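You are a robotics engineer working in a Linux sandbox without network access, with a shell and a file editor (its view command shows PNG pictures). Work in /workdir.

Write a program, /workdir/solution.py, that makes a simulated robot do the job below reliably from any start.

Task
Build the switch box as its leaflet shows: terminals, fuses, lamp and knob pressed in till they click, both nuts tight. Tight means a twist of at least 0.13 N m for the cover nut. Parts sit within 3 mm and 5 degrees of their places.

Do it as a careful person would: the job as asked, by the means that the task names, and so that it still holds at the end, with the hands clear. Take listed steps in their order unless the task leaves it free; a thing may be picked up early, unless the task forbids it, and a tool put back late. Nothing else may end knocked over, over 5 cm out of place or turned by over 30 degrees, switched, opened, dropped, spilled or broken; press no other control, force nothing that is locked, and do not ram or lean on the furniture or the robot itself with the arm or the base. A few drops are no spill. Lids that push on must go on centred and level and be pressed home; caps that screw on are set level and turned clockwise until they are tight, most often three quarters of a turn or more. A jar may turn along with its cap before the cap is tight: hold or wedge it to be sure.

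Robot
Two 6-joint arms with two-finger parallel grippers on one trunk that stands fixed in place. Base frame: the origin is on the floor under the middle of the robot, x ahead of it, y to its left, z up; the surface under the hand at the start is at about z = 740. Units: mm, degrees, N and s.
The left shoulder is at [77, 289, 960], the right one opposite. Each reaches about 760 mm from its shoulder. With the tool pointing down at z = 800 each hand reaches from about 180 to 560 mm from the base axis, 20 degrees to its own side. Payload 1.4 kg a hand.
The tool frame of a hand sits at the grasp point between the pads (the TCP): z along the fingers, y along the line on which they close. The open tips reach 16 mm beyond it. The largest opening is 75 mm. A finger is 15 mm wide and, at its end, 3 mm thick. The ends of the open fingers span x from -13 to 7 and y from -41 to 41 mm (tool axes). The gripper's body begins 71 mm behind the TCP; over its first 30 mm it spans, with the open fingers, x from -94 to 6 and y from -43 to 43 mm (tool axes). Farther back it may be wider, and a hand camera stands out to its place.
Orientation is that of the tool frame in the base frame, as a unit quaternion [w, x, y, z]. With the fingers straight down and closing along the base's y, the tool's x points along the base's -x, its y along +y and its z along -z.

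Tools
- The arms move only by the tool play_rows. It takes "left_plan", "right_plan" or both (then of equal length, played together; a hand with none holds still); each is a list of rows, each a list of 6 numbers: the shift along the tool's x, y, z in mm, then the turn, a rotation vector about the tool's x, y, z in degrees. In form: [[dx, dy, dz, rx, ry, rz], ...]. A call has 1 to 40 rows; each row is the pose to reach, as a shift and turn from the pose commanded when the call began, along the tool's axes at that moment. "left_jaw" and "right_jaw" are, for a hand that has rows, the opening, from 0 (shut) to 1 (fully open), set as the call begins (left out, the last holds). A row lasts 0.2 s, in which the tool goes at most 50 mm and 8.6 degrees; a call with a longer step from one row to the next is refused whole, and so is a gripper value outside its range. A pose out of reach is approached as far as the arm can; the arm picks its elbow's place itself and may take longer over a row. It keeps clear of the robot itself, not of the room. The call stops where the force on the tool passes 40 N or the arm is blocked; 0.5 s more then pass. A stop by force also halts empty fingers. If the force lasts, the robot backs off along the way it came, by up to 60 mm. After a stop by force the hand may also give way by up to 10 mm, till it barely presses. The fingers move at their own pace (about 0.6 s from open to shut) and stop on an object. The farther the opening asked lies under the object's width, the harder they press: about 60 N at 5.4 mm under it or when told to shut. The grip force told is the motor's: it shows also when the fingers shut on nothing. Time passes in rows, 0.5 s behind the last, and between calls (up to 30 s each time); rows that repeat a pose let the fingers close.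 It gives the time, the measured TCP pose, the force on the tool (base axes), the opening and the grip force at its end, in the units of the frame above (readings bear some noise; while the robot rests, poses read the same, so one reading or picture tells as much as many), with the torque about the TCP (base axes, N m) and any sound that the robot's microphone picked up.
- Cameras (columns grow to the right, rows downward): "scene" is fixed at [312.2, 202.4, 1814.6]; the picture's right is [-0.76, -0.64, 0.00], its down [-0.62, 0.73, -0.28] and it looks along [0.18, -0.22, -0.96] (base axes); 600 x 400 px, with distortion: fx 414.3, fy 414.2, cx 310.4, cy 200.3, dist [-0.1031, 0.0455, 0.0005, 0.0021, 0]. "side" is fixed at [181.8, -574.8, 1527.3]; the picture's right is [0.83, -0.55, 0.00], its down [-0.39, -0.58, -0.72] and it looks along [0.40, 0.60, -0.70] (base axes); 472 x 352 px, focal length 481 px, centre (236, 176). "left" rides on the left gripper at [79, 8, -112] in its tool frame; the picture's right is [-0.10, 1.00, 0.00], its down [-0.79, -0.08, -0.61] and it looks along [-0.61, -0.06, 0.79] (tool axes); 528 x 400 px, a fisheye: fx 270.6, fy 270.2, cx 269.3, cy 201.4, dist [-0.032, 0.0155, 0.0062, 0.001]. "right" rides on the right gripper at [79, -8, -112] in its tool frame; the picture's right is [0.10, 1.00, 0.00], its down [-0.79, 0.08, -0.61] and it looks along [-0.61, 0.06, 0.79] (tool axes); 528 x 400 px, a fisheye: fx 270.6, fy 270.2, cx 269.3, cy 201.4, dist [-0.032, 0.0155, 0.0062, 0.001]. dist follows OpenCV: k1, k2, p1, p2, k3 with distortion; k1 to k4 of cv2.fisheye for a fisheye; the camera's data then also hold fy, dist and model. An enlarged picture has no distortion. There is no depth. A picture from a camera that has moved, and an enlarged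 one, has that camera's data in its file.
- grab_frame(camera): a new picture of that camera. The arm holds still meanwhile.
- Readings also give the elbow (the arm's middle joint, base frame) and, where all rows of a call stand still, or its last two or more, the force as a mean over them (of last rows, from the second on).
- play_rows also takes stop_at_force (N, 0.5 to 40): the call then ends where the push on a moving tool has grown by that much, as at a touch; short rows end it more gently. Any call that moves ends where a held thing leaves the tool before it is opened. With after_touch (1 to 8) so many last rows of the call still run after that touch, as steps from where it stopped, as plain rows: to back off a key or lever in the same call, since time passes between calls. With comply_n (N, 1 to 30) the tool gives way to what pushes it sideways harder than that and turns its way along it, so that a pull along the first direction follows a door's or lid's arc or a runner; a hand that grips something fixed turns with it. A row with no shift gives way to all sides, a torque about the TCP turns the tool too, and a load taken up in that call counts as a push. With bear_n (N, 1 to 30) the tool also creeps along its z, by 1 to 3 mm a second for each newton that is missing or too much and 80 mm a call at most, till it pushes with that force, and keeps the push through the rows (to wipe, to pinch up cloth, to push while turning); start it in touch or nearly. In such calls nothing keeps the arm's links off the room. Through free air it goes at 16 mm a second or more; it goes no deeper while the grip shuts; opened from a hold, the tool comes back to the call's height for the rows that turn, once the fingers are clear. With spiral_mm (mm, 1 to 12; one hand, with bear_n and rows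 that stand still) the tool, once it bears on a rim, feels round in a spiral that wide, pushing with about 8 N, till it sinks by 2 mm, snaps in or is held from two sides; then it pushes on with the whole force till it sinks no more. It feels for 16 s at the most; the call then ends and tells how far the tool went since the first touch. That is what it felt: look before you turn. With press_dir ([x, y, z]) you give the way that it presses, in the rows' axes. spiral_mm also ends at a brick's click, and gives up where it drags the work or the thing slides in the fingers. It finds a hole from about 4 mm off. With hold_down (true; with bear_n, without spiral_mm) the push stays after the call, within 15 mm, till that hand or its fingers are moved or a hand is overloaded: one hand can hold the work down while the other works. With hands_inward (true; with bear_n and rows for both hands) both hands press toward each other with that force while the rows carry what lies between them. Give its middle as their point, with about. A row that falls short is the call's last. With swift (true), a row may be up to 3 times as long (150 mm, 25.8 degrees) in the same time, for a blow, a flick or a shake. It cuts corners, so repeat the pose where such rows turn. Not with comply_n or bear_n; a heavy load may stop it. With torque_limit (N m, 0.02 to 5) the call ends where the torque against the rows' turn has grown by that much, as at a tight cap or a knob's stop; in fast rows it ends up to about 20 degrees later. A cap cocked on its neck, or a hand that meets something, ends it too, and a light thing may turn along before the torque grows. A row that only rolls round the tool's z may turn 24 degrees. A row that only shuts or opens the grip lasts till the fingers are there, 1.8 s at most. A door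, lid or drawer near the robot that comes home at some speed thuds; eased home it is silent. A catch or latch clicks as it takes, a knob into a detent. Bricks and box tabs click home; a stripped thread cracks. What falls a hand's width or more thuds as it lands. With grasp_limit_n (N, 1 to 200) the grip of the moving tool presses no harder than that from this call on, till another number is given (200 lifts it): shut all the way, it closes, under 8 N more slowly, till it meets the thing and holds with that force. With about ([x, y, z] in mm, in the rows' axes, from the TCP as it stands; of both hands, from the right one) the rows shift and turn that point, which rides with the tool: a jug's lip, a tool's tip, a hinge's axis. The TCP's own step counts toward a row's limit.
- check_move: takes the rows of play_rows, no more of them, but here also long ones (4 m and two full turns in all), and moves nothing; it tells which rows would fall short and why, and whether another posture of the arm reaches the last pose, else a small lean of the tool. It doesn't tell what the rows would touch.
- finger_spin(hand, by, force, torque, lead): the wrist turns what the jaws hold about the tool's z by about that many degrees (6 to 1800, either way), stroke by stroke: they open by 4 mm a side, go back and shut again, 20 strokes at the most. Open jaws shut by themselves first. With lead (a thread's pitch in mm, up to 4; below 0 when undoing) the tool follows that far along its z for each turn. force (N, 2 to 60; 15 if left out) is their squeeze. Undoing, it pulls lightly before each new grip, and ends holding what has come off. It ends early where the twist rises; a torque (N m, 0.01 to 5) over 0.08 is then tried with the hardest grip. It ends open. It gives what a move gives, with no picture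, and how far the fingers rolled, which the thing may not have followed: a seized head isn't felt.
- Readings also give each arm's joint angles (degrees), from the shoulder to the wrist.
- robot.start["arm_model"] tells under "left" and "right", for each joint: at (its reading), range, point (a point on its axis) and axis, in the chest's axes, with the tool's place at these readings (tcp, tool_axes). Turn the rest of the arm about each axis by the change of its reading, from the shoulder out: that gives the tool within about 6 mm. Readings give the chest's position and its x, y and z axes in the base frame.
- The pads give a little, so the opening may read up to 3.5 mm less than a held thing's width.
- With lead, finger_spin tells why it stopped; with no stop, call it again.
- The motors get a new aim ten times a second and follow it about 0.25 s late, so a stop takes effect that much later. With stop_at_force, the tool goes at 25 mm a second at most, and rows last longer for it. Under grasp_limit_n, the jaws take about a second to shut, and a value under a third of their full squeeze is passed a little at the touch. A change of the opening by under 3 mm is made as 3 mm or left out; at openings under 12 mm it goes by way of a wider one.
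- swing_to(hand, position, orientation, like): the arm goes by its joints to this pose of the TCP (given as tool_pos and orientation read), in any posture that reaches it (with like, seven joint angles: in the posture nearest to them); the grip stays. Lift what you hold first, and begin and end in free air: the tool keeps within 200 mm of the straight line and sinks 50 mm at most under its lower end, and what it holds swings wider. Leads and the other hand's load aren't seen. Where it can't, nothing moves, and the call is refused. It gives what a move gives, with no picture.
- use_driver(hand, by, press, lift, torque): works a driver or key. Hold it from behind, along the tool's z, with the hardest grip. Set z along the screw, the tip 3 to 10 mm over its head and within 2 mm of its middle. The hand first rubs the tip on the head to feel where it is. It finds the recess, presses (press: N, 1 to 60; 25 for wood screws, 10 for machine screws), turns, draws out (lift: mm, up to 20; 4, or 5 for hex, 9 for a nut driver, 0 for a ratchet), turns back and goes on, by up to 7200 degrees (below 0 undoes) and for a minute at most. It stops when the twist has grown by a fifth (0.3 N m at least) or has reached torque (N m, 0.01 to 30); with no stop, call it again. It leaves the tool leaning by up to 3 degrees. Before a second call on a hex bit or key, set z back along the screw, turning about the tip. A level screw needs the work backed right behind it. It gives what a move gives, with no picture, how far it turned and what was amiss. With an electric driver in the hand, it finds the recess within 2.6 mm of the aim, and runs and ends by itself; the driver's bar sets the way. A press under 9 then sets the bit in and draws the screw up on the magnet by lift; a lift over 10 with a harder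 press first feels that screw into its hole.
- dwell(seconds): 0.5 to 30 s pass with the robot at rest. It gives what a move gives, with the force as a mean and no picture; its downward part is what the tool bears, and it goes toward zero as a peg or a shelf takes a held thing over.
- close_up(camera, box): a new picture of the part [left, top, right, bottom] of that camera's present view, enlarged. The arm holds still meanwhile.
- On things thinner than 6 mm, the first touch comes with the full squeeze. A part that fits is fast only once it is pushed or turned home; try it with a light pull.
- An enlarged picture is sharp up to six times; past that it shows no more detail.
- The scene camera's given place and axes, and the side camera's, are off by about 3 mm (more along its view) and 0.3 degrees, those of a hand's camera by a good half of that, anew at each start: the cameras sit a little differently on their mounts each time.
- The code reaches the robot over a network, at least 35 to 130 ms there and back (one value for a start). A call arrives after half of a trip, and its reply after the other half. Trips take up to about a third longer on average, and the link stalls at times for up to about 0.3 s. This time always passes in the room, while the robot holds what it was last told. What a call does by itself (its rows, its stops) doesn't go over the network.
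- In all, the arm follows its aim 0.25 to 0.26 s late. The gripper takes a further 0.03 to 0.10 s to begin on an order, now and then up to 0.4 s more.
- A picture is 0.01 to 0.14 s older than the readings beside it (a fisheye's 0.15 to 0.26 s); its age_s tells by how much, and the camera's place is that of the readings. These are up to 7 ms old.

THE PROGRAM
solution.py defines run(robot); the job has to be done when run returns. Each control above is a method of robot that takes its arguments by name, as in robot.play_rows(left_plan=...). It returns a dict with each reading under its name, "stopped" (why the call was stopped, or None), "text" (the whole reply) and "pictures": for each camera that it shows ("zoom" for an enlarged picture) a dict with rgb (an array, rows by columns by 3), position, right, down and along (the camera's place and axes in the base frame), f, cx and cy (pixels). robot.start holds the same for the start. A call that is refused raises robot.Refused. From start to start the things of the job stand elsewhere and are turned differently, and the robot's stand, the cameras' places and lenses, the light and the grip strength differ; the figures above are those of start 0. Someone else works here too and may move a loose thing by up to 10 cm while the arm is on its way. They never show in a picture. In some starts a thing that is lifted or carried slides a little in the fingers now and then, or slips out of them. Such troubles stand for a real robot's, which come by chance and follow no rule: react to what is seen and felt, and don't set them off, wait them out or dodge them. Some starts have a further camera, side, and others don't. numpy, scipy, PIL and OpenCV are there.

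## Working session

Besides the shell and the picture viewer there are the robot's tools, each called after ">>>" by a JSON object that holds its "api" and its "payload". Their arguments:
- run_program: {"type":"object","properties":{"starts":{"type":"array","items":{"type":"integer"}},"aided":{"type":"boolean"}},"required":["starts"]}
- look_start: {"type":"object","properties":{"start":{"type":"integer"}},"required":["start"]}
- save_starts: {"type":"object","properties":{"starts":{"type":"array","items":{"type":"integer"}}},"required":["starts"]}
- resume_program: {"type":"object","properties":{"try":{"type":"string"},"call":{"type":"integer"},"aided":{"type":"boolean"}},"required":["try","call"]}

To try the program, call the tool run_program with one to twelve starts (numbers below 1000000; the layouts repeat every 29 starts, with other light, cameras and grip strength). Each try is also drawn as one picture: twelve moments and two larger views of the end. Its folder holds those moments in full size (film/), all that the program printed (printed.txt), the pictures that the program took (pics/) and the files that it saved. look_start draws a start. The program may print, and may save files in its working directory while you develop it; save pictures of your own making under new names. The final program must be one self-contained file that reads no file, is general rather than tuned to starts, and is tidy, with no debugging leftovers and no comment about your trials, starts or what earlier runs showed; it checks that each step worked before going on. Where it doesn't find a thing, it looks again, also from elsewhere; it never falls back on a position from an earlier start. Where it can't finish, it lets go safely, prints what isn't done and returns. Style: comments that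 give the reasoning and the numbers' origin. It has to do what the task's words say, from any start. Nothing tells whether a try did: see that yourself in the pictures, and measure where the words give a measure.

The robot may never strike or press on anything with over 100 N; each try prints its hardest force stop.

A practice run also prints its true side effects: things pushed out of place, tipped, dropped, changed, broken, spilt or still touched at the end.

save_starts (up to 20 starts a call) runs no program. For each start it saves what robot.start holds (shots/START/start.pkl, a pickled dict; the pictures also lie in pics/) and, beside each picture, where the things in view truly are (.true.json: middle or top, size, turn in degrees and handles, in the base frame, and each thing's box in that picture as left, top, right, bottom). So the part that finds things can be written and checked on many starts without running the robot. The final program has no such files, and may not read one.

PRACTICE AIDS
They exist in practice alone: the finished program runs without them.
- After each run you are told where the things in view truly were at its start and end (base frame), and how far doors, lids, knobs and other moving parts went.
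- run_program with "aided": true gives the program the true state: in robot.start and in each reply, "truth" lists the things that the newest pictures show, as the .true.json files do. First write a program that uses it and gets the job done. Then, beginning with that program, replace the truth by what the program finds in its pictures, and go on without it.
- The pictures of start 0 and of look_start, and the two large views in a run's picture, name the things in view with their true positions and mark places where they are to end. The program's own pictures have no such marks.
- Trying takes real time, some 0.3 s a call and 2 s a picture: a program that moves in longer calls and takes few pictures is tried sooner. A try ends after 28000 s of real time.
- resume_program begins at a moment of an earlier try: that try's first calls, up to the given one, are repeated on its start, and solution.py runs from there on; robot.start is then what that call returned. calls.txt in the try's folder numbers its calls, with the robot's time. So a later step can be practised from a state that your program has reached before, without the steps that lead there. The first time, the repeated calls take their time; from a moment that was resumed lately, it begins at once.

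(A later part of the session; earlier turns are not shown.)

View /workdir/tmp/m.png

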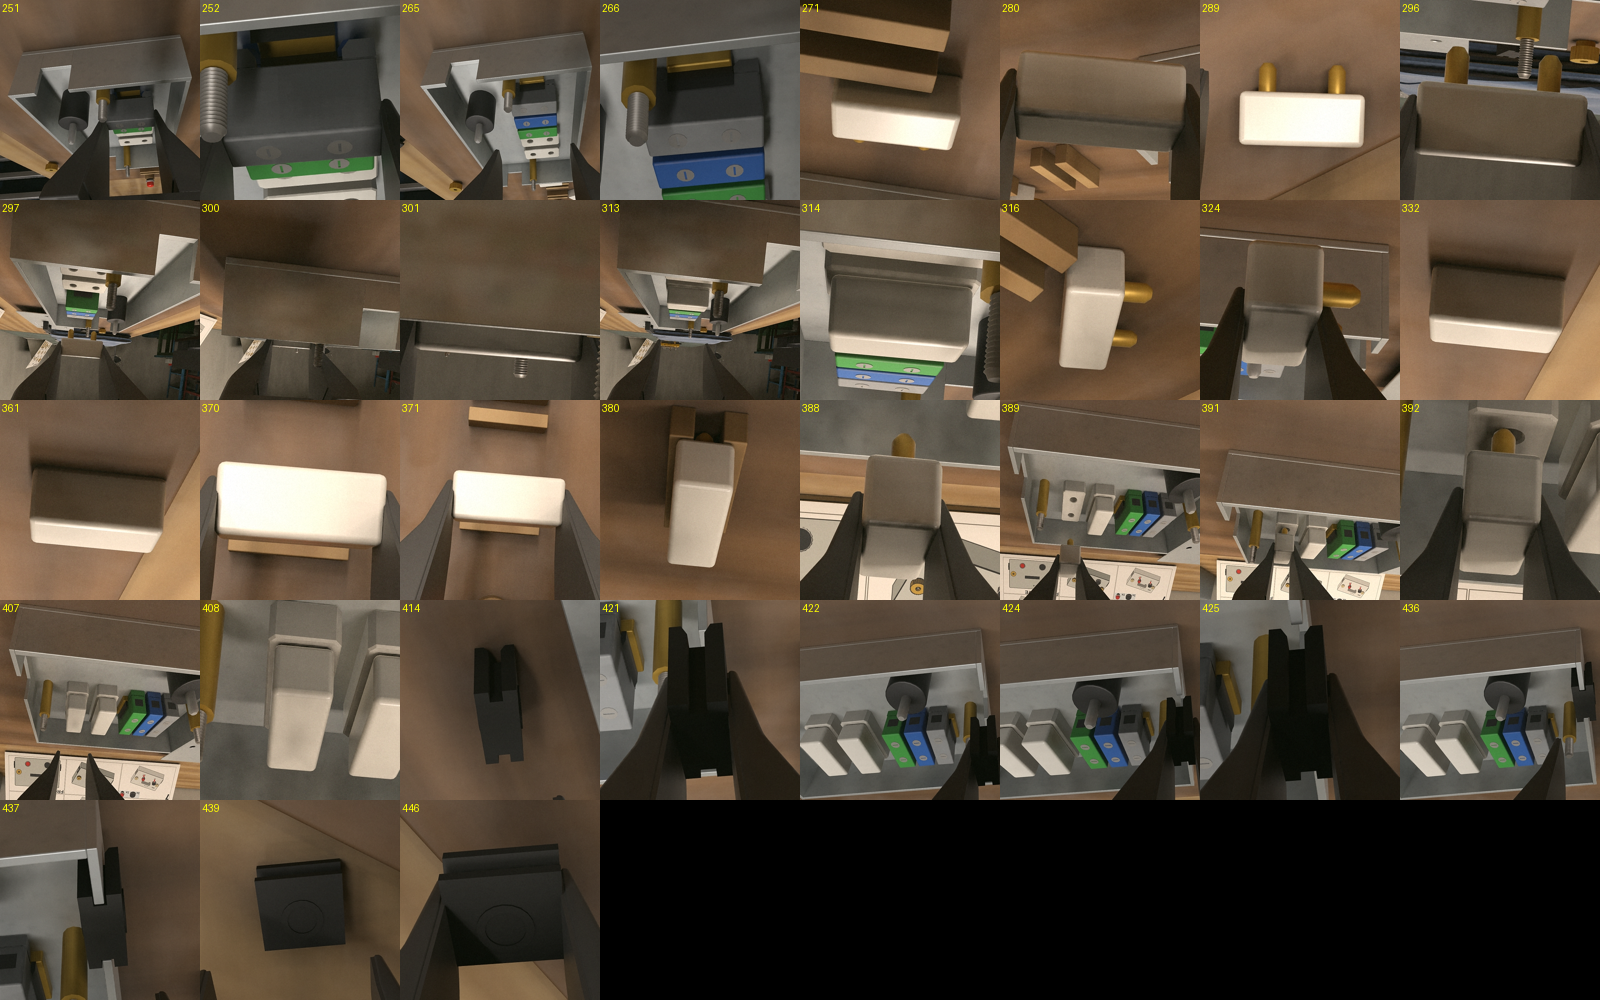

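>>> {"api": "run_program", "payload": {"starts": [238,239,240,241,242,244,245,246,247]}}

```text
start 238: the program ran to its end; ended at 1299 s after 654 calls; force stops 0; side effects: none; picture: runs/053_start238/film.png
truly, at the start (base frame, mm): cable grommet middle [346.0, 192.0, 758.0], turned 78.0 degrees; cable grommet middle [405.0, 42.0, 765.0], turned -13.0 degrees; cover panel middle [606.0, 345.0, 776.0], turned -90.0 degrees; grey terminal middle [652.0, -164.0, 759.0], turned 35.0 degrees; blue terminal middle [421.0, -120.0, 766.0], turned -90.0 degrees; green terminal middle [397.0, -58.0, 759.0], turned 12.0 degrees; fuse carrier middle [556.0, -55.0, 768.0], turned -90.0 degrees; cover nut middle [491.0, 405.0, 759.0], turned 90.0 degrees; fuse carrier middle [341.0, -119.0, 755.0], turned -168.0 degrees; cover nut middle [499.0, -122.0, 759.0], turned 52.0 degrees; pilot lamp middle [556.0, -175.0, 768.0], turned 90.0 degrees; fluted knob middle [618.0, -87.0, 760.0], turned 63.0 degrees; switch box middle [521.0, 120.0, 781.0], turned -90.0 degrees; assembly board middle [521.0, 120.0, 752.0], turned -90.0 degrees
truly, at the end (base frame, mm): cable grommet middle [491.0, 209.0, 781.0], turned -88.0 degrees; cable grommet middle [496.0, 28.0, 781.0], turned 92.0 degrees; cover panel middle [524.0, 119.0, 806.0], turned -88.0 degrees; grey terminal middle [539.0, 170.0, 771.0], turned 92.0 degrees; blue terminal middle [539.0, 153.0, 771.0], turned -88.0 degrees; green terminal middle [540.0, 136.0, 771.0], turned 93.0 degrees; fuse carrier middle [540.0, 104.0, 774.0], turned -88.0 degrees; cover nut middle [522.0, 195.0, 803.0], turned -49.0 degrees; fuse carrier middle [541.0, 74.0, 774.0], turned -88.0 degrees; cover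 nut middle [526.0, 43.0, 803.0], turned 44.0 degrees; pilot lamp middle [489.0, 78.0, 796.0], turned 77.0 degrees; fluted knob middle [487.0, 158.0, 804.0], turned 64.0 degrees; ear defenders middle [100.0, -750.0, 1001.0], turned 170.0 degrees; safety goggles middle [-100.0, -650.0, 997.0], turned -170.0 degrees; top tool cabinet drawer middle [-100.0, -617.0, 872.0], slid to 0.0 (shut 0.0, open 375.0); second tool cabinet drawer middle [-100.0, -617.0, 779.0], slid to 0.0 (shut 0.0, open 375.0)
truly, parts that move: top tool cabinet drawer slides from 0 (shut) to 375 (open) mm: 0 at the start, 0 to 0 on the way, 0 at the end; second tool cabinet drawer slides from 0 (shut) to 375 (open) mm: 0 at the start, 0 to 0 on the way, 0 at the end
The switch box is built.

start 239: the program ran to its end; ended at 1398 s after 669 calls; force stops 0; side effects: none; picture: runs/053_start239/film.png
truly, at the start (base frame, mm): cable grommet middle [420.0, -89.0, 765.0], turned 88.0 degrees; cable grommet middle [610.0, -25.0, 765.0], turned -106.0 degrees; cover panel middle [606.0, 195.0, 776.0], turned -90.0 degrees; grey terminal middle [632.0, -354.0, 759.0], turned 170.0 degrees; blue terminal middle [333.0, -273.0, 747.0], turned -78.0 degrees; green terminal middle [441.0, -193.0, 759.0], turned -173.0 degrees; fuse carrier middle [396.0, -194.0, 761.0], turned 39.0 degrees; cover nut middle [449.0, 274.0, 759.0], turned -145.0 degrees; fuse carrier middle [603.0, -259.0, 761.0], turned 111.0 degrees; cover nut middle [345.0, -189.0, 747.0], turned 87.0 degrees; pilot lamp middle [556.0, -325.0, 768.0], turned 90.0 degrees; fluted knob middle [488.0, -200.0, 760.0], turned 90.0 degrees; switch box middle [521.0, -30.0, 781.0], turned -90.0 degrees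; assembly board middle [521.0, -30.0, 752.0], turned -90.0 degrees
truly, at the end (base frame, mm): cable grommet middle [489.0, -120.0, 781.0], turned 88.0 degrees; cable grommet middle [493.0, 60.0, 781.0], turned -91.0 degrees; cover panel middle [520.0, -31.0, 806.0], turned -91.0 degrees; grey terminal middle [538.0, 19.0, 771.0], turned -91.0 degrees; blue terminal middle [538.0, 2.0, 771.0], turned 89.0 degrees; green terminal middle [538.0, -15.0, 771.0], turned -91.0 degrees; fuse carrier middle [536.0, -47.0, 774.0], turned -91.0 degrees; cover nut middle [523.0, 46.0, 803.0], turned -75.0 degrees; fuse carrier middle [536.0, -77.0, 774.0], turned -91.0 degrees; cover nut middle [520.0, -106.0, 803.0], turned 83.0 degrees; pilot lamp middle [483.0, -70.0, 796.0], turned -84.0 degrees; fluted knob middle [486.0, 11.0, 804.0], turned 74.0 degrees; ear defenders middle [100.0, -900.0, 1001.0], turned 170.0 degrees; folded work shirt middle [490.0, 496.0, 769.0], turned -89.0 degrees; safety goggles middle [-100.0, -800.0, 997.0], turned -170.0 degrees; folded work shirt middle [507.0, 501.0, 749.0], turned -91.0 degrees
cable grommet: the fingers meet something at the cable grommet
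The switch box is built.

start 240: the program ran to its end; ended at 1540 s after 738 calls; force stops 0; side effects: none; picture: runs/053_start240/film.png
truly, at the start (base frame, mm): cable grommet middle [383.0, 231.0, 765.0], turned 41.0 degrees; cable grommet middle [634.0, 95.0, 765.0], turned -50.0 degrees; cover panel middle [606.0, 245.0, 776.0], turned -90.0 degrees; grey terminal middle [626.0, -233.0, 759.0], turned -145.0 degrees; blue terminal middle [511.0, -126.0, 759.0], turned -61.0 degrees; green terminal middle [328.0, -192.0, 747.0], turned -4.0 degrees; fuse carrier middle [373.0, -182.0, 761.0], turned -177.0 degrees; cover nut middle [451.0, 281.0, 759.0], turned 18.0 degrees; fuse carrier middle [556.0, -215.0, 768.0], turned -90.0 degrees; cover nut middle [417.0, -132.0, 759.0], turned -164.0 degrees; pilot lamp middle [556.0, -275.0, 768.0], turned 90.0 degrees; fluted knob middle [329.0, -138.0, 748.0], turned -111.0 degrees; switch box middle [521.0, 20.0, 781.0], turned -90.0 degrees; assembly board middle [521.0, 20.0, 752.0], turned -90.0 degrees
truly, at the end (base frame, mm): cable grommet middle [495.0, -69.0, 781.0], turned 91.0 degrees; cable grommet middle [491.0, 112.0, 781.0], turned -88.0 degrees; cover panel middle [524.0, 23.0, 806.0], turned -89.0 degrees; grey terminal middle [539.0, 73.0, 771.0], turned 91.0 degrees; blue terminal middle [539.0, 56.0, 771.0], turned -89.0 degrees; green terminal middle [539.0, 39.0, 771.0], turned -89.0 degrees; fuse carrier middle [541.0, -23.0, 774.0], turned -89.0 degrees; cover nut middle [522.0, 98.0, 803.0], turned 92.0 degrees; fuse carrier middle [540.0, 7.0, 774.0], turned -89.0 degrees; cover nut middle [525.0, -54.0, 803.0], turned 136.0 degrees; pilot lamp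 middle [489.0, -18.0, 796.0], turned -16.0 degrees; fluted knob middle [487.0, 61.0, 804.0], turned 127.0 degrees; ear defenders middle [100.0, -850.0, 1001.0], turned 170.0 degrees; safety goggles middle [-100.0, -750.0, 997.0], turned -170.0 degrees; folded work shirt middle [490.0, 546.0, 769.0], turned -89.0 degrees; folded work shirt middle [507.0, 551.0, 749.0], turned -91.0 degrees
truly, parts that move: top tool cabinet drawer slides from 0 (shut) to 375 (open) mm: 0 at the start, 0 to 0 on the way, 0 at the end
fuse carrier: the fuse carrier does not click
The switch box is built.

start 241: the program ran to its end; ended at 1379 s after 695 calls; force stops 0; side effects: none; picture: runs/053_start241/film.png
truly, at the start (base frame, mm): cable grommet middle [415.0, 149.0, 765.0], turned -90.0 degrees; cable grommet middle [406.0, -5.0, 765.0], turned -62.0 degrees; cover panel middle [606.0, 195.0, 776.0], turned -90.0 degrees; grey terminal middle [615.0, -375.0, 747.0], turned 91.0 degrees; blue terminal middle [370.0, -255.0, 759.0], turned -180.0 degrees; green terminal middle [434.0, -237.0, 759.0], turned -60.0 degrees; fuse carrier middle [330.0, -172.0, 749.0], turned 23.0 degrees; cover nut middle [474.0, 294.0, 759.0], turned -53.0 degrees; fuse carrier middle [551.0, -233.0, 761.0], turned -80.0 degrees; cover nut middle [371.0, -180.0, 759.0], turned 99.0 degrees; pilot lamp middle [556.0, -325.0, 768.0], turned 90.0 degrees; fluted knob middle [617.0, -223.0, 760.0], turned 87.0 degrees; folded work shirt middle [490.0, 496.0, 769.0], turned -89.0 degrees; folded work shirt middle [507.0, 501.0, 749.0], turned -91.0 degrees; switch box middle [521.0, -30.0, 781.0], turned -90.0 degrees; assembly board middle [521.0, -30.0, 752.0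], turned -90.0 degrees
truly, at the end (base frame, mm): cable grommet middle [489.0, -118.0, 781.0], turned -91.0 degrees; cable grommet middle [491.0, 62.0, 781.0], turned -90.0 degrees; cover panel middle [520.0, -29.0, 806.0], turned -91.0 degrees; grey terminal middle [537.0, 21.0, 771.0], turned -91.0 degrees; blue terminal middle [536.0, 4.0, 771.0], turned -91.0 degrees; green terminal middle [536.0, -13.0, 771.0], turned -91.0 degrees; fuse carrier middle [535.0, -75.0, 774.0], turned -91.0 degrees; cover nut middle [521.0, 47.0, 803.0], turned 176.0 degrees; fuse carrier middle [535.0, -45.0, 774.0], turned -91.0 degrees; cover nut middle [519.0, -105.0, 803.0], turned 21.0 degrees; pilot lamp middle [483.0, -69.0, 796.0], turned 130.0 degrees; fluted knob middle [485.0, 11.0, 804.0], turned 161.0 degrees; folded work shirt middle [490.0, 496.0, 769.0], turned -89.0 degrees; ear defenders middle [100.0, -900.0, 1001.0], turned 170.0 degrees; folded work shirt middle [507.0, 501.0, 749.0], turned -91.0 degrees; safety goggles middle [-100.0, -800.0, 997.0], turned -170.0 degrees
grey terminal: the grey terminal had to be shoved into the open
The switch box is built.

start 242: the program ran to its end; ended at 1548 s after 744 calls; force stops 0; side effects: none; picture: runs/053_start242/film.png
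truly, at the start (base frame, mm): cable grommet middle [422.0, 190.0, 765.0], turned -15.0 degrees; cable grommet middle [365.0, 220.0, 765.0], turned 14.0 degrees; cover panel middle [606.0, 345.0, 776.0], turned -90.0 degrees; grey terminal middle [654.0, -108.0, 759.0], turned 179.0 degrees; blue terminal middle [338.0, -103.0, 747.0], turned 40.0 degrees; green terminal middle [422.0, -113.0, 759.0], turned -105.0 degrees; fuse carrier middle [503.0, -104.0, 761.0], turned 155.0 degrees; cover nut middle [444.0, 465.0, 751.0], turned -1.0 degrees; fuse carrier middle [600.0, -89.0, 761.0], turned 91.0 degrees; cover nut middle [403.0, -21.0, 759.0], turned 104.0 degrees; pilot lamp middle [556.0, -175.0, 768.0], turned 90.0 degrees; fluted knob middle [459.0, -61.0, 760.0], turned 97.0 degrees; switch box middle [521.0, 120.0, 781.0], turned -90.0 degrees; assembly board middle [521.0, 120.0, 752.0], turned -90.0 degrees
truly, at the end (base frame, mm): cable grommet middle [491.0, 211.0, 781.0], turned -89.0 degrees; cable grommet middle [494.0, 31.0, 781.0], turned 91.0 degrees; cover panel middle [523.0, 122.0, 806.0], turned -89.0 degrees; grey terminal middle [538.0, 171.0, 771.0], turned -89.0 degrees; blue terminal middle [539.0, 154.0, 771.0], turned -89.0 degrees; green terminal middle [539.0, 137.0, 771.0], turned -89.0 degrees; fuse carrier middle [540.0, 75.0, 774.0], turned -89.0 degrees; cover nut middle [524.0, 45.0, 803.0], turned -19.0 degrees; fuse carrier middle [539.0, 105.0, 774.0], turned -89.0 degrees; cover nut middle [522.0, 197.0, 803.0], turned 92.0 degrees; pilot lamp middle [488.0, 81.0, 796.0], turned 84.0 degrees; fluted knob middle [486.0, 161.0, 804.0], turned 122.0 degrees; ear defenders middle [100.0, -750.0, 1001.0], turned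 170.0 degrees; safety goggles middle [-100.0, -650.0, 997.0], turned -170.0 degrees; top tool cabinet drawer middle [-100.0, -617.0, 872.0], slid to 0.0 (shut 0.0, open 375.0); second tool cabinet drawer middle [-100.0, -617.0, 779.0], slid to 0.0 (shut 0.0, open 375.0)
truly, parts that move: top tool cabinet drawer slides from 0 (shut) to 375 (open) mm: 0 at the start, 0 to 0 on the way, 0 at the end; second tool cabinet drawer slides from 0 (shut) to 375 (open) mm: 0 at the start, 0 to 0 on the way, 0 at the end
blue terminal: the fingers meet something at the blue terminal
The switch box is built.

start 244: the program ran to its end; ended at 1328 s after 653 calls; force stops 0; side effects: none; picture: runs/053_start244/film.png
truly, at the start (base frame, mm): cable grommet middle [634.0, -111.0, 765.0], turned 175.0 degrees; cable grommet middle [344.0, -28.0, 758.0], turned -91.0 degrees; cover panel middle [606.0, 145.0, 776.0], turned -90.0 degrees; grey terminal middle [611.0, -376.0, 759.0], turned 9.0 degrees; blue terminal middle [498.0, -232.0, 759.0], turned 37.0 degrees; green terminal middle [422.0, -228.0, 759.0], turned 179.0 degrees; fuse carrier middle [556.0, -255.0, 768.0], turned -90.0 degrees; cover nut middle [487.0, 184.0, 759.0], turned 156.0 degrees; fuse carrier middle [556.0, -315.0, 768.0], turned -90.0 degrees; cover nut middle [439.0, -281.0, 759.0], turned -163.0 degrees; pilot lamp middle [556.0, -375.0, 768.0], turned 90.0 degrees; fluted knob middle [351.0, -277.0, 754.0], turned -164.0 degrees; folded work shirt middle [490.0, 446.0, 769.0], turned -89.0 degrees; folded work shirt middle [507.0, 451.0, 749.0], turned -91.0 degrees; switch box middle [521.0, -80.0, 781.0], turned -90.0 degrees; assembly board middle [521.0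, -80.0, 752.0], turned -90.0 degrees
truly, at the end (base frame, mm): cable grommet middle [492.0, -168.0, 781.0], turned 90.0 degrees; cable grommet middle [491.0, 12.0, 781.0], turned 90.0 degrees; cover panel middle [522.0, -78.0, 806.0], turned -90.0 degrees; grey terminal middle [537.0, -28.0, 771.0], turned -90.0 degrees; blue terminal middle [537.0, -45.0, 771.0], turned -89.0 degrees; green terminal middle [538.0, -62.0, 771.0], turned -90.0 degrees; fuse carrier middle [537.0, -94.0, 774.0], turned -90.0 degrees; cover nut middle [521.0, -2.0, 803.0], turned -144.0 degrees; fuse carrier middle [537.0, -124.0, 774.0], turned -90.0 degrees; cover nut middle [522.0, -154.0, 803.0], turned 108.0 degrees; pilot lamp middle [486.0, -118.0, 796.0], turned -97.0 degrees; fluted knob middle [485.0, -38.0, 804.0], turned -30.0 degrees; folded work shirt middle [490.0, 446.0, 769.0], turned -89.0 degrees; folded work shirt middle [507.0, 451.0, 749.0], turned -91.0 degrees
The switch box is built.

start 245: the program ran to its end; ended at 1465 s after 745 calls; force stops 0; side effects: none; picture: runs/053_start245/film.png
truly, at the start (base frame, mm): cable grommet middle [512.0, 200.0, 765.0], turned -105.0 degrees; cable grommet middle [393.0, 314.0, 765.0], turned -81.0 degrees; cover panel middle [606.0, 295.0, 776.0], turned -90.0 degrees; grey terminal middle [626.0, -273.0, 754.0], turned -92.0 degrees; blue terminal middle [326.0, -131.0, 747.0], turned -39.0 degrees; green terminal middle [419.0, -77.0, 759.0], turned -52.0 degrees; fuse carrier middle [541.0, -134.0, 761.0], turned 86.0 degrees; cover nut middle [456.0, 341.0, 759.0], turned -177.0 degrees; fuse carrier middle [510.0, -85.0, 761.0], turned -163.0 degrees; cover nut middle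 [371.0, -121.0, 759.0], turned -6.0 degrees; pilot lamp middle [556.0, -225.0, 768.0], turned 90.0 degrees; fluted knob middle [606.0, -92.0, 760.0], turned 101.0 degrees; ear defenders middle [100.0, -800.0, 1001.0], turned 170.0 degrees; switch box middle [521.0, 70.0, 781.0], turned -90.0 degrees; assembly board middle [521.0, 70.0, 752.0], turned -90.0 degrees; top tool cabinet drawer middle [-100.0, -667.0, 872.0], slid to 0.0 (shut 0.0, open 375.0)
truly, at the end (base frame, mm): cable grommet middle [490.0, 161.0, 781.0], turned -90.0 degrees; cable grommet middle [491.0, -19.0, 781.0], turned -90.0 degrees; cover panel middle [521.0, 71.0, 806.0], turned -90.0 degrees; grey terminal middle [536.0, 121.0, 771.0], turned 90.0 degrees; blue terminal middle [536.0, 104.0, 771.0], turned 91.0 degrees; green terminal middle [536.0, 87.0, 771.0], turned 90.0 degrees; fuse carrier middle [536.0, 25.0, 774.0], turned -90.0 degrees; cover nut middle [520.0, 147.0, 803.0], turned -109.0 degrees; fuse carrier middle [536.0, 55.0, 774.0], turned -90.0 degrees; cover nut middle [521.0, -5.0, 803.0], turned 67.0 degrees; pilot lamp middle [485.0, 31.0, 796.0], turned 113.0 degrees; fluted knob middle [484.0, 111.0, 804.0], turned 117.0 degrees; ear defenders middle [100.0, -800.0, 1001.0], turned 170.0 degrees; safety goggles middle [-100.0, -700.0, 997.0], turned -170.0 degrees; top tool cabinet drawer middle [-100.0, -667.0, 872.0], slid to 0.0 (shut 0.0, open 375.0); folded work shirt middle [489.0, 596.0, 769.0], turned -89.0 degrees
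truly, parts that move: top tool cabinet drawer slides from 0 (shut) to 375 (open) mm: 0 at the start, 0 to 0 on the way, 0 at the end
grey terminal: the grey terminal had to be shoved into the open
The switch box is built.

start 246: the program ran to its end; ended at 758 s after 343 calls; force stops 0; side effects: none; picture: runs/053_start246/film.png
truly, at the start (base frame, mm): cable grommet middle [503.0, 244.0, 765.0], turned -134.0 degrees; cable grommet middle [628.0, 103.0, 765.0], turned 74.0 degrees; cover panel middle [606.0, 345.0, 776.0], turned -90.0 degrees; grey terminal middle [356.0, -196.0, 757.0], turned -180.0 degrees; blue terminal middle [409.0, -110.0, 759.0], turned -42.0 degrees; green terminal middle [335.0, -20.0, 747.0], turned 24.0 degrees; fuse carrier middle [556.0, -55.0, 768.0], turned -90.0 degrees; cover nut middle [462.0, 432.0, 759.0], turned 172.0 degrees; fuse carrier middle [619.0, -115.0, 761.0], turned 162.0 degrees; cover nut middle [436.0, -38.0, 759.0], turned 100.0 degrees; pilot lamp middle [556.0, -175.0, 768.0], turned 90.0 degrees; fluted knob middle [461.0, -86.0, 760.0], turned 12.0 degrees; switch box middle [521.0, 120.0, 781.0], turned -90.0 degrees; assembly board middle [521.0, 120.0, 752.0], turned -90.0 degrees
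truly, at the end (base frame, mm): cable grommet middle [503.0, 244.0, 765.0], turned -134.0 degrees; cable grommet middle [628.0, 103.0, 765.0], turned 74.0 degrees; cover panel middle [606.0, 345.0, 776.0], turned -90.0 degrees; grey terminal middle [327.0, -280.0, 747.0], turned -97.0 degrees; blue terminal middle [537.0, 153.0, 771.0], turned 90.0 degrees; green terminal middle [537.0, 136.0, 771.0], turned -90.0 degrees; fuse carrier middle [556.0, -55.0, 768.0], turned -90.0 degrees; cover nut middle [462.0, 432.0, 759.0], turned 172.0 degrees; fuse carrier middle [619.0, -116.0, 761.0], turned 162.0 degrees; cover nut middle [436.0, -38.0, 759.0], turned 100.0 degrees; pilot lamp middle [556.0, -175.0, 768.0], turned 90.0 degrees; fluted knob middle [461.0, -86.0, 760.0], turned 12.0 degrees; ear defenders middle [100.0, -750.0, 1001.0], turned 170.0 degrees; safety goggles middle [-100.0, -650.0, 997.0], turned -170.0 degrees; top tool cabinet drawer middle [-100.0, -617.0, 872.0], slid to 0.0 (shut 0.0, open 375.0); second tool cabinet drawer middle [-100.0, -617.0, 779.0], slid to 0.0 (shut 0.0, open 375.0)
truly, parts that move: top tool cabinet drawer slides from 0 (shut) to 375 (open) mm: 0 at the start, 0 to 0 on the way, 0 at the end; second tool cabinet drawer slides from 0 (shut) to 375 (open) mm: 0 at the start, 0 to 0 on the way, 0 at the end
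grey terminal: the grey terminal is not where it was
grey terminal: no grey terminal is in reach
grey terminal: no grey terminal is in reach
grey terminal: no grey terminal is in reach
grey terminal: the grey terminal is not where it was
grey terminal: no grey terminal is in reach
grey terminal: no grey terminal is in reach
grey terminal: no grey terminal is in reach
grey terminal: no grey terminal is in reach
grey terminal: no grey terminal is in reach
grey terminal: no grey terminal is in reach
grey terminal: no grey terminal is in reach
grey terminal: no grey terminal is in reach
grey terminal: no grey terminal is in reach
grey terminal: no grey terminal is in reach
Not done: grey terminal, fuse carrier, fuse carrier, cable grommet, cable grommet, cover panel, cover nut, cover nut, fluted knob, pilot lamp

start 247: the program ran to its end; ended at 1337 s after 672 calls; force stops 0; side effects: none; picture: runs/053_start247/film.png
truly, at the start (base frame, mm): cable grommet middle [382.0, 218.0, 765.0], turned 14.0 degrees; cable grommet middle [410.0, -60.0, 765.0], turned -151.0 degrees; cover panel middle [606.0, 245.0, 776.0], turned -90.0 degrees; grey terminal middle [356.0, -254.0, 757.0], turned 180.0 degrees; blue terminal middle [375.0, -197.0, 759.0], turned 69.0 degrees; green terminal middle [345.0, -129.0, 754.0], turned -180.0 degrees; fuse carrier middle [604.0, -134.0, 761.0], turned 88.0 degrees; cover nut middle [448.0, 295.0, 759.0], turned 179.0 degrees; fuse carrier middle [556.0, -215.0, 768.0], turned -90.0 degrees; cover nut middle [325.0, -214.0, 747.0], turned -152.0 degrees; pilot lamp middle [556.0, -275.0, 768.0], turned 90.0 degrees; fluted knob middle [489.0, -200.0, 760.0], turned -165.0 degrees; switch box middle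 [521.0, 20.0, 781.0], turned -90.0 degrees; assembly board middle [521.0, 20.0, 752.0], turned -90.0 degrees
truly, at the end (base frame, mm): cable grommet middle [491.0, 110.0, 781.0], turned 90.0 degrees; cable grommet middle [491.0, -71.0, 781.0], turned 90.0 degrees; cover panel middle [520.0, 19.0, 806.0], turned -90.0 degrees; grey terminal middle [537.0, 70.0, 771.0], turned 90.0 degrees; blue terminal middle [537.0, 53.0, 771.0], turned 90.0 degrees; green terminal middle [537.0, 36.0, 771.0], turned 89.0 degrees; fuse carrier middle [536.0, 4.0, 774.0], turned -90.0 degrees; cover nut middle [521.0, 96.0, 803.0], turned 73.0 degrees; fuse carrier middle [536.0, -26.0, 774.0], turned -90.0 degrees; cover nut middle [521.0, -56.0, 803.0], turned 102.0 degrees; pilot lamp middle [484.0, -21.0, 796.0], turned 113.0 degrees; fluted knob middle [485.0, 60.0, 804.0], turned 149.0 degrees; ear defenders middle [100.0, -850.0, 1001.0], turned 170.0 degrees; safety goggles middle [-100.0, -750.0, 997.0], turned -170.0 degrees; folded work shirt middle [490.0, 546.0, 769.0], turned -89.0 degrees; top tool cabinet drawer middle [-100.0, -717.0, 872.0], slid to 0.0 (shut 0.0, open 375.0)
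truly, parts that move: top tool cabinet drawer slides from 0 (shut) to 375 (open) mm: 0 at the start, 0 to 0 on the way, 0 at the end
grey terminal: the fingers do not get the grey terminal
cover nut: stopped in row 5 (left hand): the held thing left the tool; the commanded pose is now the measured one
The switch box is built.
```

View /workdir/runs/053_start246/film.png

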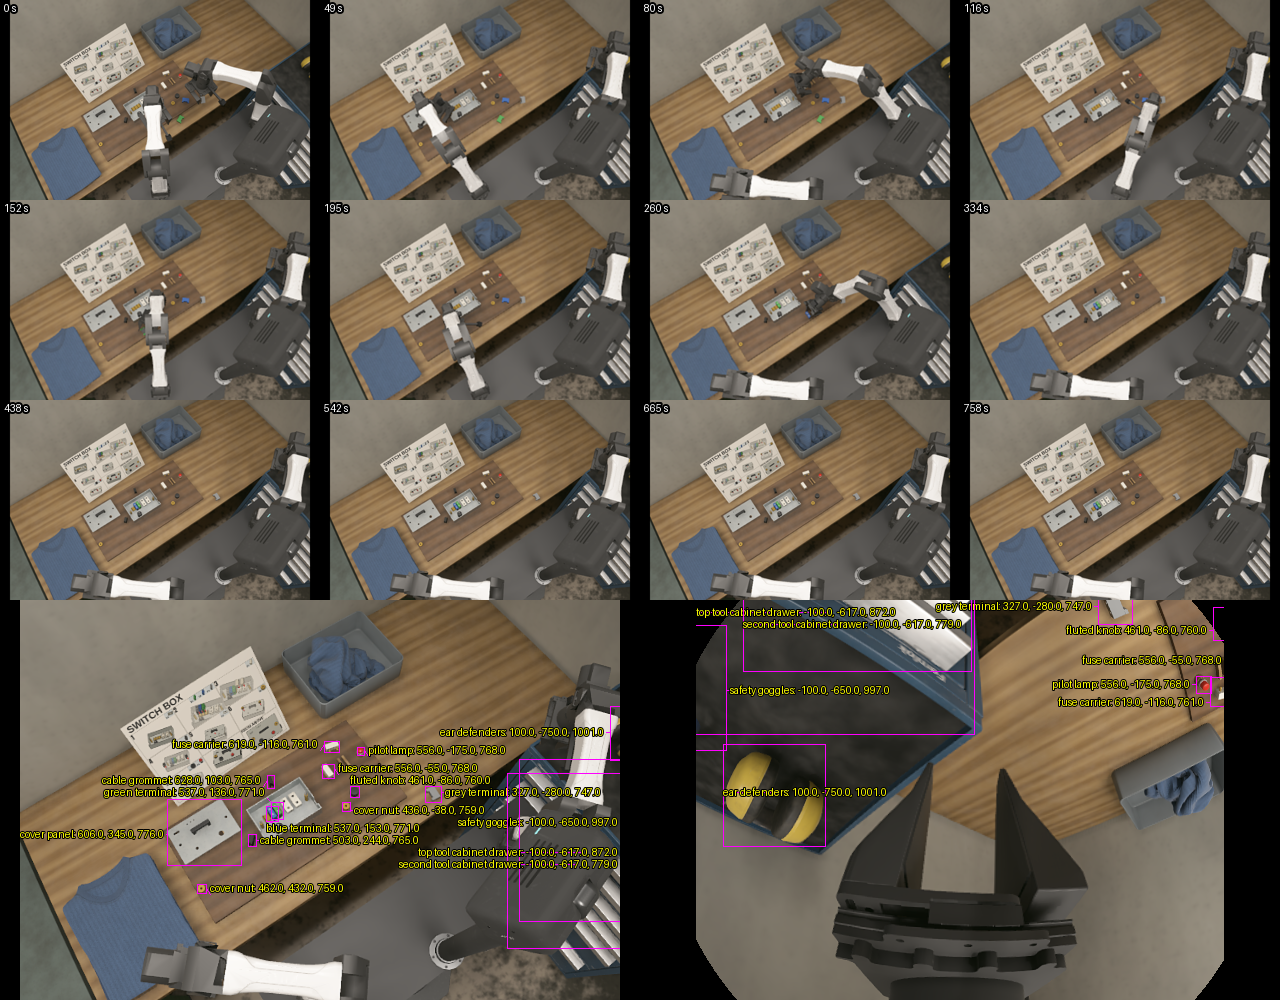

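```bash
cd /workdir; cat lib/job.py
```

```text
from hands import *

# ----------------------------------------------------------------------------------------------------
# The job
# ----------------------------------------------------------------------------------------------------


def leaflet():
    """The parts with their seats, in the leaflet's order. The heights follow from the shapes."""
    steps = [(Part(name + ' terminal', TERMINAL, tone), Seat((RAIL_X, y, 18.6), 'click', 8.2, 3, Y))
             for name, tone, y in zip(('green', 'blue', 'grey'), ('green', 'blue', 'pale'), SLOTS)]
    steps += [(Part('fuse carrier', FUSE, 'pale'), Seat((RAIL_X, y, 22.4), 'click', 9.3, 8.6)) for y in HOLDERS]
    # A hand's camera takes the grommet in its fingers for 0.3 mm nearer than it is.
    steps += [(Part('cable grommet', GROMMET, 'dark'), Seat((NOTCH_X - 0.3, y, 29.3), 'push', 21.3, 0, X, (0.45, 2.5, 1.2, 1.5), 7))
              for y in (NOTCH_Y, -NOTCH_Y)]
    steps += [(Part('cover panel', COVER, 'pale'), Seat((0, 0, COVER_TOP), 'push', 16, 0, within=(0.6, 2.5, 0.8, 0.35), gap=4.5))]
    steps += [(Part('cover nut', NUT, 'brass'), Seat((0, y, 52.0), 'thread', 13.5, 6.1, within=(0.6, 3, 1.2, 3), gap=4.5))
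              for y in STUDS]
    steps += [(Part('fluted knob', KNOB, 'dark'), Seat((*SHAFT, 53.7), 'click', 9.3, 3, within=(0.6, 2.5, 1.2, 3))),
              (Part('pilot lamp', LAMP, 'red'), Seat((*LAMP_HOLE, 44.8), 'click', 15.8, 3, within=(0.6, 2.5, 1.2, 3)))]
    return steps


def patch(x0, x1, y0, y1):
    """A grid of points on the board's level."""
    return np.array(list(itertools.product(np.linspace(x0, x1, 30), np.linspace(y0, y1, 50), [BOARD_TOP])))


class Job:
    def __init__(self, robot):
        self.robot, self.steps = robot, leaflet()
        self.bench = Bench([part for part, _ in self.steps])
        self.hands = {arm: Hand(arm, self.bench) for arm in (Arm(robot, side) for side in SIDE)}
        self.troubles = Mishap, Blocked, robot.Refused
        self.correction = np.eye(4)         # of the scene camera's place

    # Finding

    def overview(self):
        """An enlarged scene picture of the board and a margin round it."""
        (x, y), (dx, dy) = self.bench.board[:2, 3], BOARD_HALF + 75
        view = scene_view(self.robot, patch(x - dx, x + dx - 30, y - dy, y + dy), 5.5, 2.0)
        view.T = self.correction @ view.T
        return view

    def glances(self):
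        """Views of the room in the arms' reach: from the scene camera, then from the hands."""
        for _ in range(2):
            yield scene_view(self.robot, patch(330, 720, -300, 330), 2.5, 1.0)
        for arm in self.hands:
            arm.swing(ik(arm.hand, pointing((400, 60 * SIDE[arm.hand], BOARD_TOP + 250), lean=10)))
            view = arm.look(patch(400, 640, -230, 270))
            arm.swing(self.hands[arm].parked)
            yield view

    def find_board(self):
        """Finds the box and the board round it. The board's height corrects the scene camera's."""
        bench = self.bench
        for glance in self.glances():
            fit = locate(glance, BOX, shift((520, 20, BOARD_TOP)), 160)
            if fit.found > 0.45:
                bench.board = bench.box = fit.T
                view = self.overview()
                board = locate(view, GROUND, fit.T, 20, 8).T
                self.correction = shift(Z * (BOARD_TOP - board[2, 3]))
                bench.board, bench.box, view.T = self.correction @ board, self.correction @ board, self.correction @ view.T
                return view
        raise Mishap('the box is not to be seen')

    def missing(self):
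        return [part for part in self.bench.parts if part.T is None]

    def find_missing(self, view, spot, ghosts=()):
        """Looks for the missing parts in a view; for the cover, round a spot, on its rest or on the board."""
        bench = self.bench
        if bench.cover.T is None:
            fit = max((locate(view, COVER.shape, frame(bench.board[:3, :3], (*spot[:2], BOARD_TOP + z + COVER_TOP - RIM)), 120)
                       for z in (NEST_TOP, 0)), key=lambda fit: fit.found)
            bench.cover.T = fit.T if fit.found > 0.45 else None
        Finder(view, bench, [part for part in self.missing() if part is not bench.cover]).find(ghosts)
        trace('SURVEY missing', [p.name for p in self.missing()], view=view, items=[(p.kind.shape, p.T) for p in bench.parts if p.T is not None] + [(BOX, bench.box)])

    def survey(self, view=None):
        """Finds the box, the board and all loose parts anew with the scene camera. Both arms have to be parked."""
        bench, view = self.bench, view or self.overview()
        shape, T = bench.landmark()
        fit = locate(view, shape, T, 120)
        trace('survey box', fit.found, untwist(inv(T) @ fit.T))
        if fit.found < 0.45:
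            raise Mishap('the box is not to be seen')
        bench.move_box(T, fit.T)
        # Either the board has stayed, or it has taken the box along.
        bench.board = max((level_fit(view, GROUND, start) for start in (bench.board, bench.box)), key=lambda fit: fit.found).T
        trace('survey board', bench.board[:3, 3], rvec(bench.board))
        for part in bench.parts:
            part.T = part.T if part.seated else None
        self.find_missing(view, apply(bench.board, (*COVER_REST, 0)), bench.ghosts)

    def seek(self, last_seen=()):
        """Looks for what is still missing with the hands' cameras: where parts were last seen, then all over the board."""
        bench = self.bench
        grid = [(x, y, 0) for y in (-290, -100, 100, 290) for x in (-110, 70)]
        for spot in [*filter(bench.vacant, last_seen), *apply(bench.board, grid)]:
            if self.missing():
                self.find_missing(self.use(list(self.hands)[int(spot[1] < 0)]).look_over(spot, 125), spot)

    # Working

    def use(self, arm):
        """The hand of an arm, once the other one is out of its way."""
        for other, hand in self.hands.items():
            if other is not arm:
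                hand.park()
        return self.hands[arm]

    def plan(self, name, seat, failed):
        """The moves that bring a loose part of this name to a seat, the nearest one if it can be taken.

        Where none can be taken with room to spare, one is shoved into the open first."""
        bench, arms, plans = self.bench, list(self.hands), []
        parts = [part for part in bench.parts if part.name == name and not part.seated and part.T is not None]
        for part in sorted(parts, key=lambda part: norm((bench.box @ seat.T - part.T)[:3, 3])):
            plans.append(Planner(bench, arms, part).plan(seat, failed))
            trace('PLAN', name, plans[-1][0], [__import__('devtools').describe(move, bench.box) for move in plans[-1][1]])
            if plans[-1][0] < LAST_RESORT and part.misses < 2:
                return plans[-1][1]
        for part in parts:
            shove = part.kind is not COVER and part.shoves < 3 and best_shove(bench, arms, part)
            if shove:
                trace('PLAN shove', name, shove[0].hand, shove[1][:3, 3], shove[2][:3, 3], shove[1][:3, 2], shove[1][:3, 1])
                self.use(shove[0]).shove(part, *shove[1:])
                raise Mishap('the %s had to be shoved into the open' % name)
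        if not any(moves for _, moves in plans):
            raise Mishap('no %s is %s' % (name, 'in reach' if parts else 'to be seen'))
        return min(plans, key=lambda plan: plan[0])[1]

    def recover(self):
        """Clears the hands away and finds everything anew."""
        for hand in self.hands.values():
            hand.withdraw()
        last_seen = [part.T[:3, 3] for part in self.bench.parts if part.T is not None]
        self.survey()
        self.seek(last_seen)

    def install(self, name, seat):
        """Brings a part to a seat, makes it fast and sees that it is home. Goes on from wherever a mishap leaves it."""
        move, troubled, failed_holds, failed_turns = None, False, [], []
        self.bench.ghosts.clear()
        for _ in range(15):
            failed = failed_holds
            try:
                if troubled:
                    self.recover()
                    troubled = False
                if not (move and move.part.seated):
                    for move in self.plan(name, seat, failed):
                        hand = self.use(move.arm)
                        if not hand.pick(move.part, move):
                            break
                        if not move.last:
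                            hand.lay(move)
                    if not hand.part:
                        continue
                    hand.insert(seat, move)
                if seat.fastening == 'thread':
                    # The grasp that has brought a nut may be a poor one for turning it.
                    failed = failed_turns
                    move = [move, *Planner(self.bench, list(self.hands), move.part).plan(seat, failed)[1]][-1]
                    trace('PLAN turning', __import__('devtools').describe(move, self.bench.box))
                return self.finish(seat, move)
            except self.troubles as trouble:
                print('%s: %s' % (name, trouble))
                trace('TROUBLE', name, trouble)
                troubled = True
                failed += [(move.arm, move.index)] if move else []
        return False

    def finish(self, seat, move):
        """Works on a seated part till it is fast and a picture shows it home. Returns whether the job can go on."""
        part, heights = move.part, []
        for repeat in range(9):
            heights.append(self.use(move.arm).inspect(part, seat, move, repeat))
            # A click may have gone unheard: short of it a part stands 1 mm or more too high, which several pictures tell.
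            silent = seat.fastening == 'click' and len(heights) > 2 and np.median(heights) < 0.7
            part.done = part.fast and heights[-1] < 2 or silent
            if part.done:
                break
            if seat.fastening == 'thread':
                part.fast = False
                self.use(move.arm).screw(part, seat, move, heights[-1])
            elif push := best_push(self.bench, list(self.hands), part):
                self.use(push[0]).push(part, seat, push[1], heights[-1])
        return part.done or part.fast

    def prepare(self):
        for arm, hand in self.hands.items():
            arm.swing(hand.parked)
        self.survey(self.find_board())
        for hand in self.hands.values():
            if not self.use(hand.arm).calibrate():
                raise Mishap('the %s hand does not find the box' % hand.arm.hand)
        self.seek()

    def do(self):
        self.prepare()
        for part, seat in self.steps:
            checkpoint(self, part.name)
            if not self.install(part.name, seat):
                return


def run(robot):
    job = Job(robot)
    try:
        job.do()
    except job.troubles as trouble:
        print(trouble)
    for hand in job.hands.values():
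        try:
            hand.withdraw()
        except job.troubles as trouble:
            print(trouble)
    undone = [part.name for part in job.bench.parts if not part.done]
    print('Not done: ' + ', '.join(undone) if undone else 'The switch box is built.')
```

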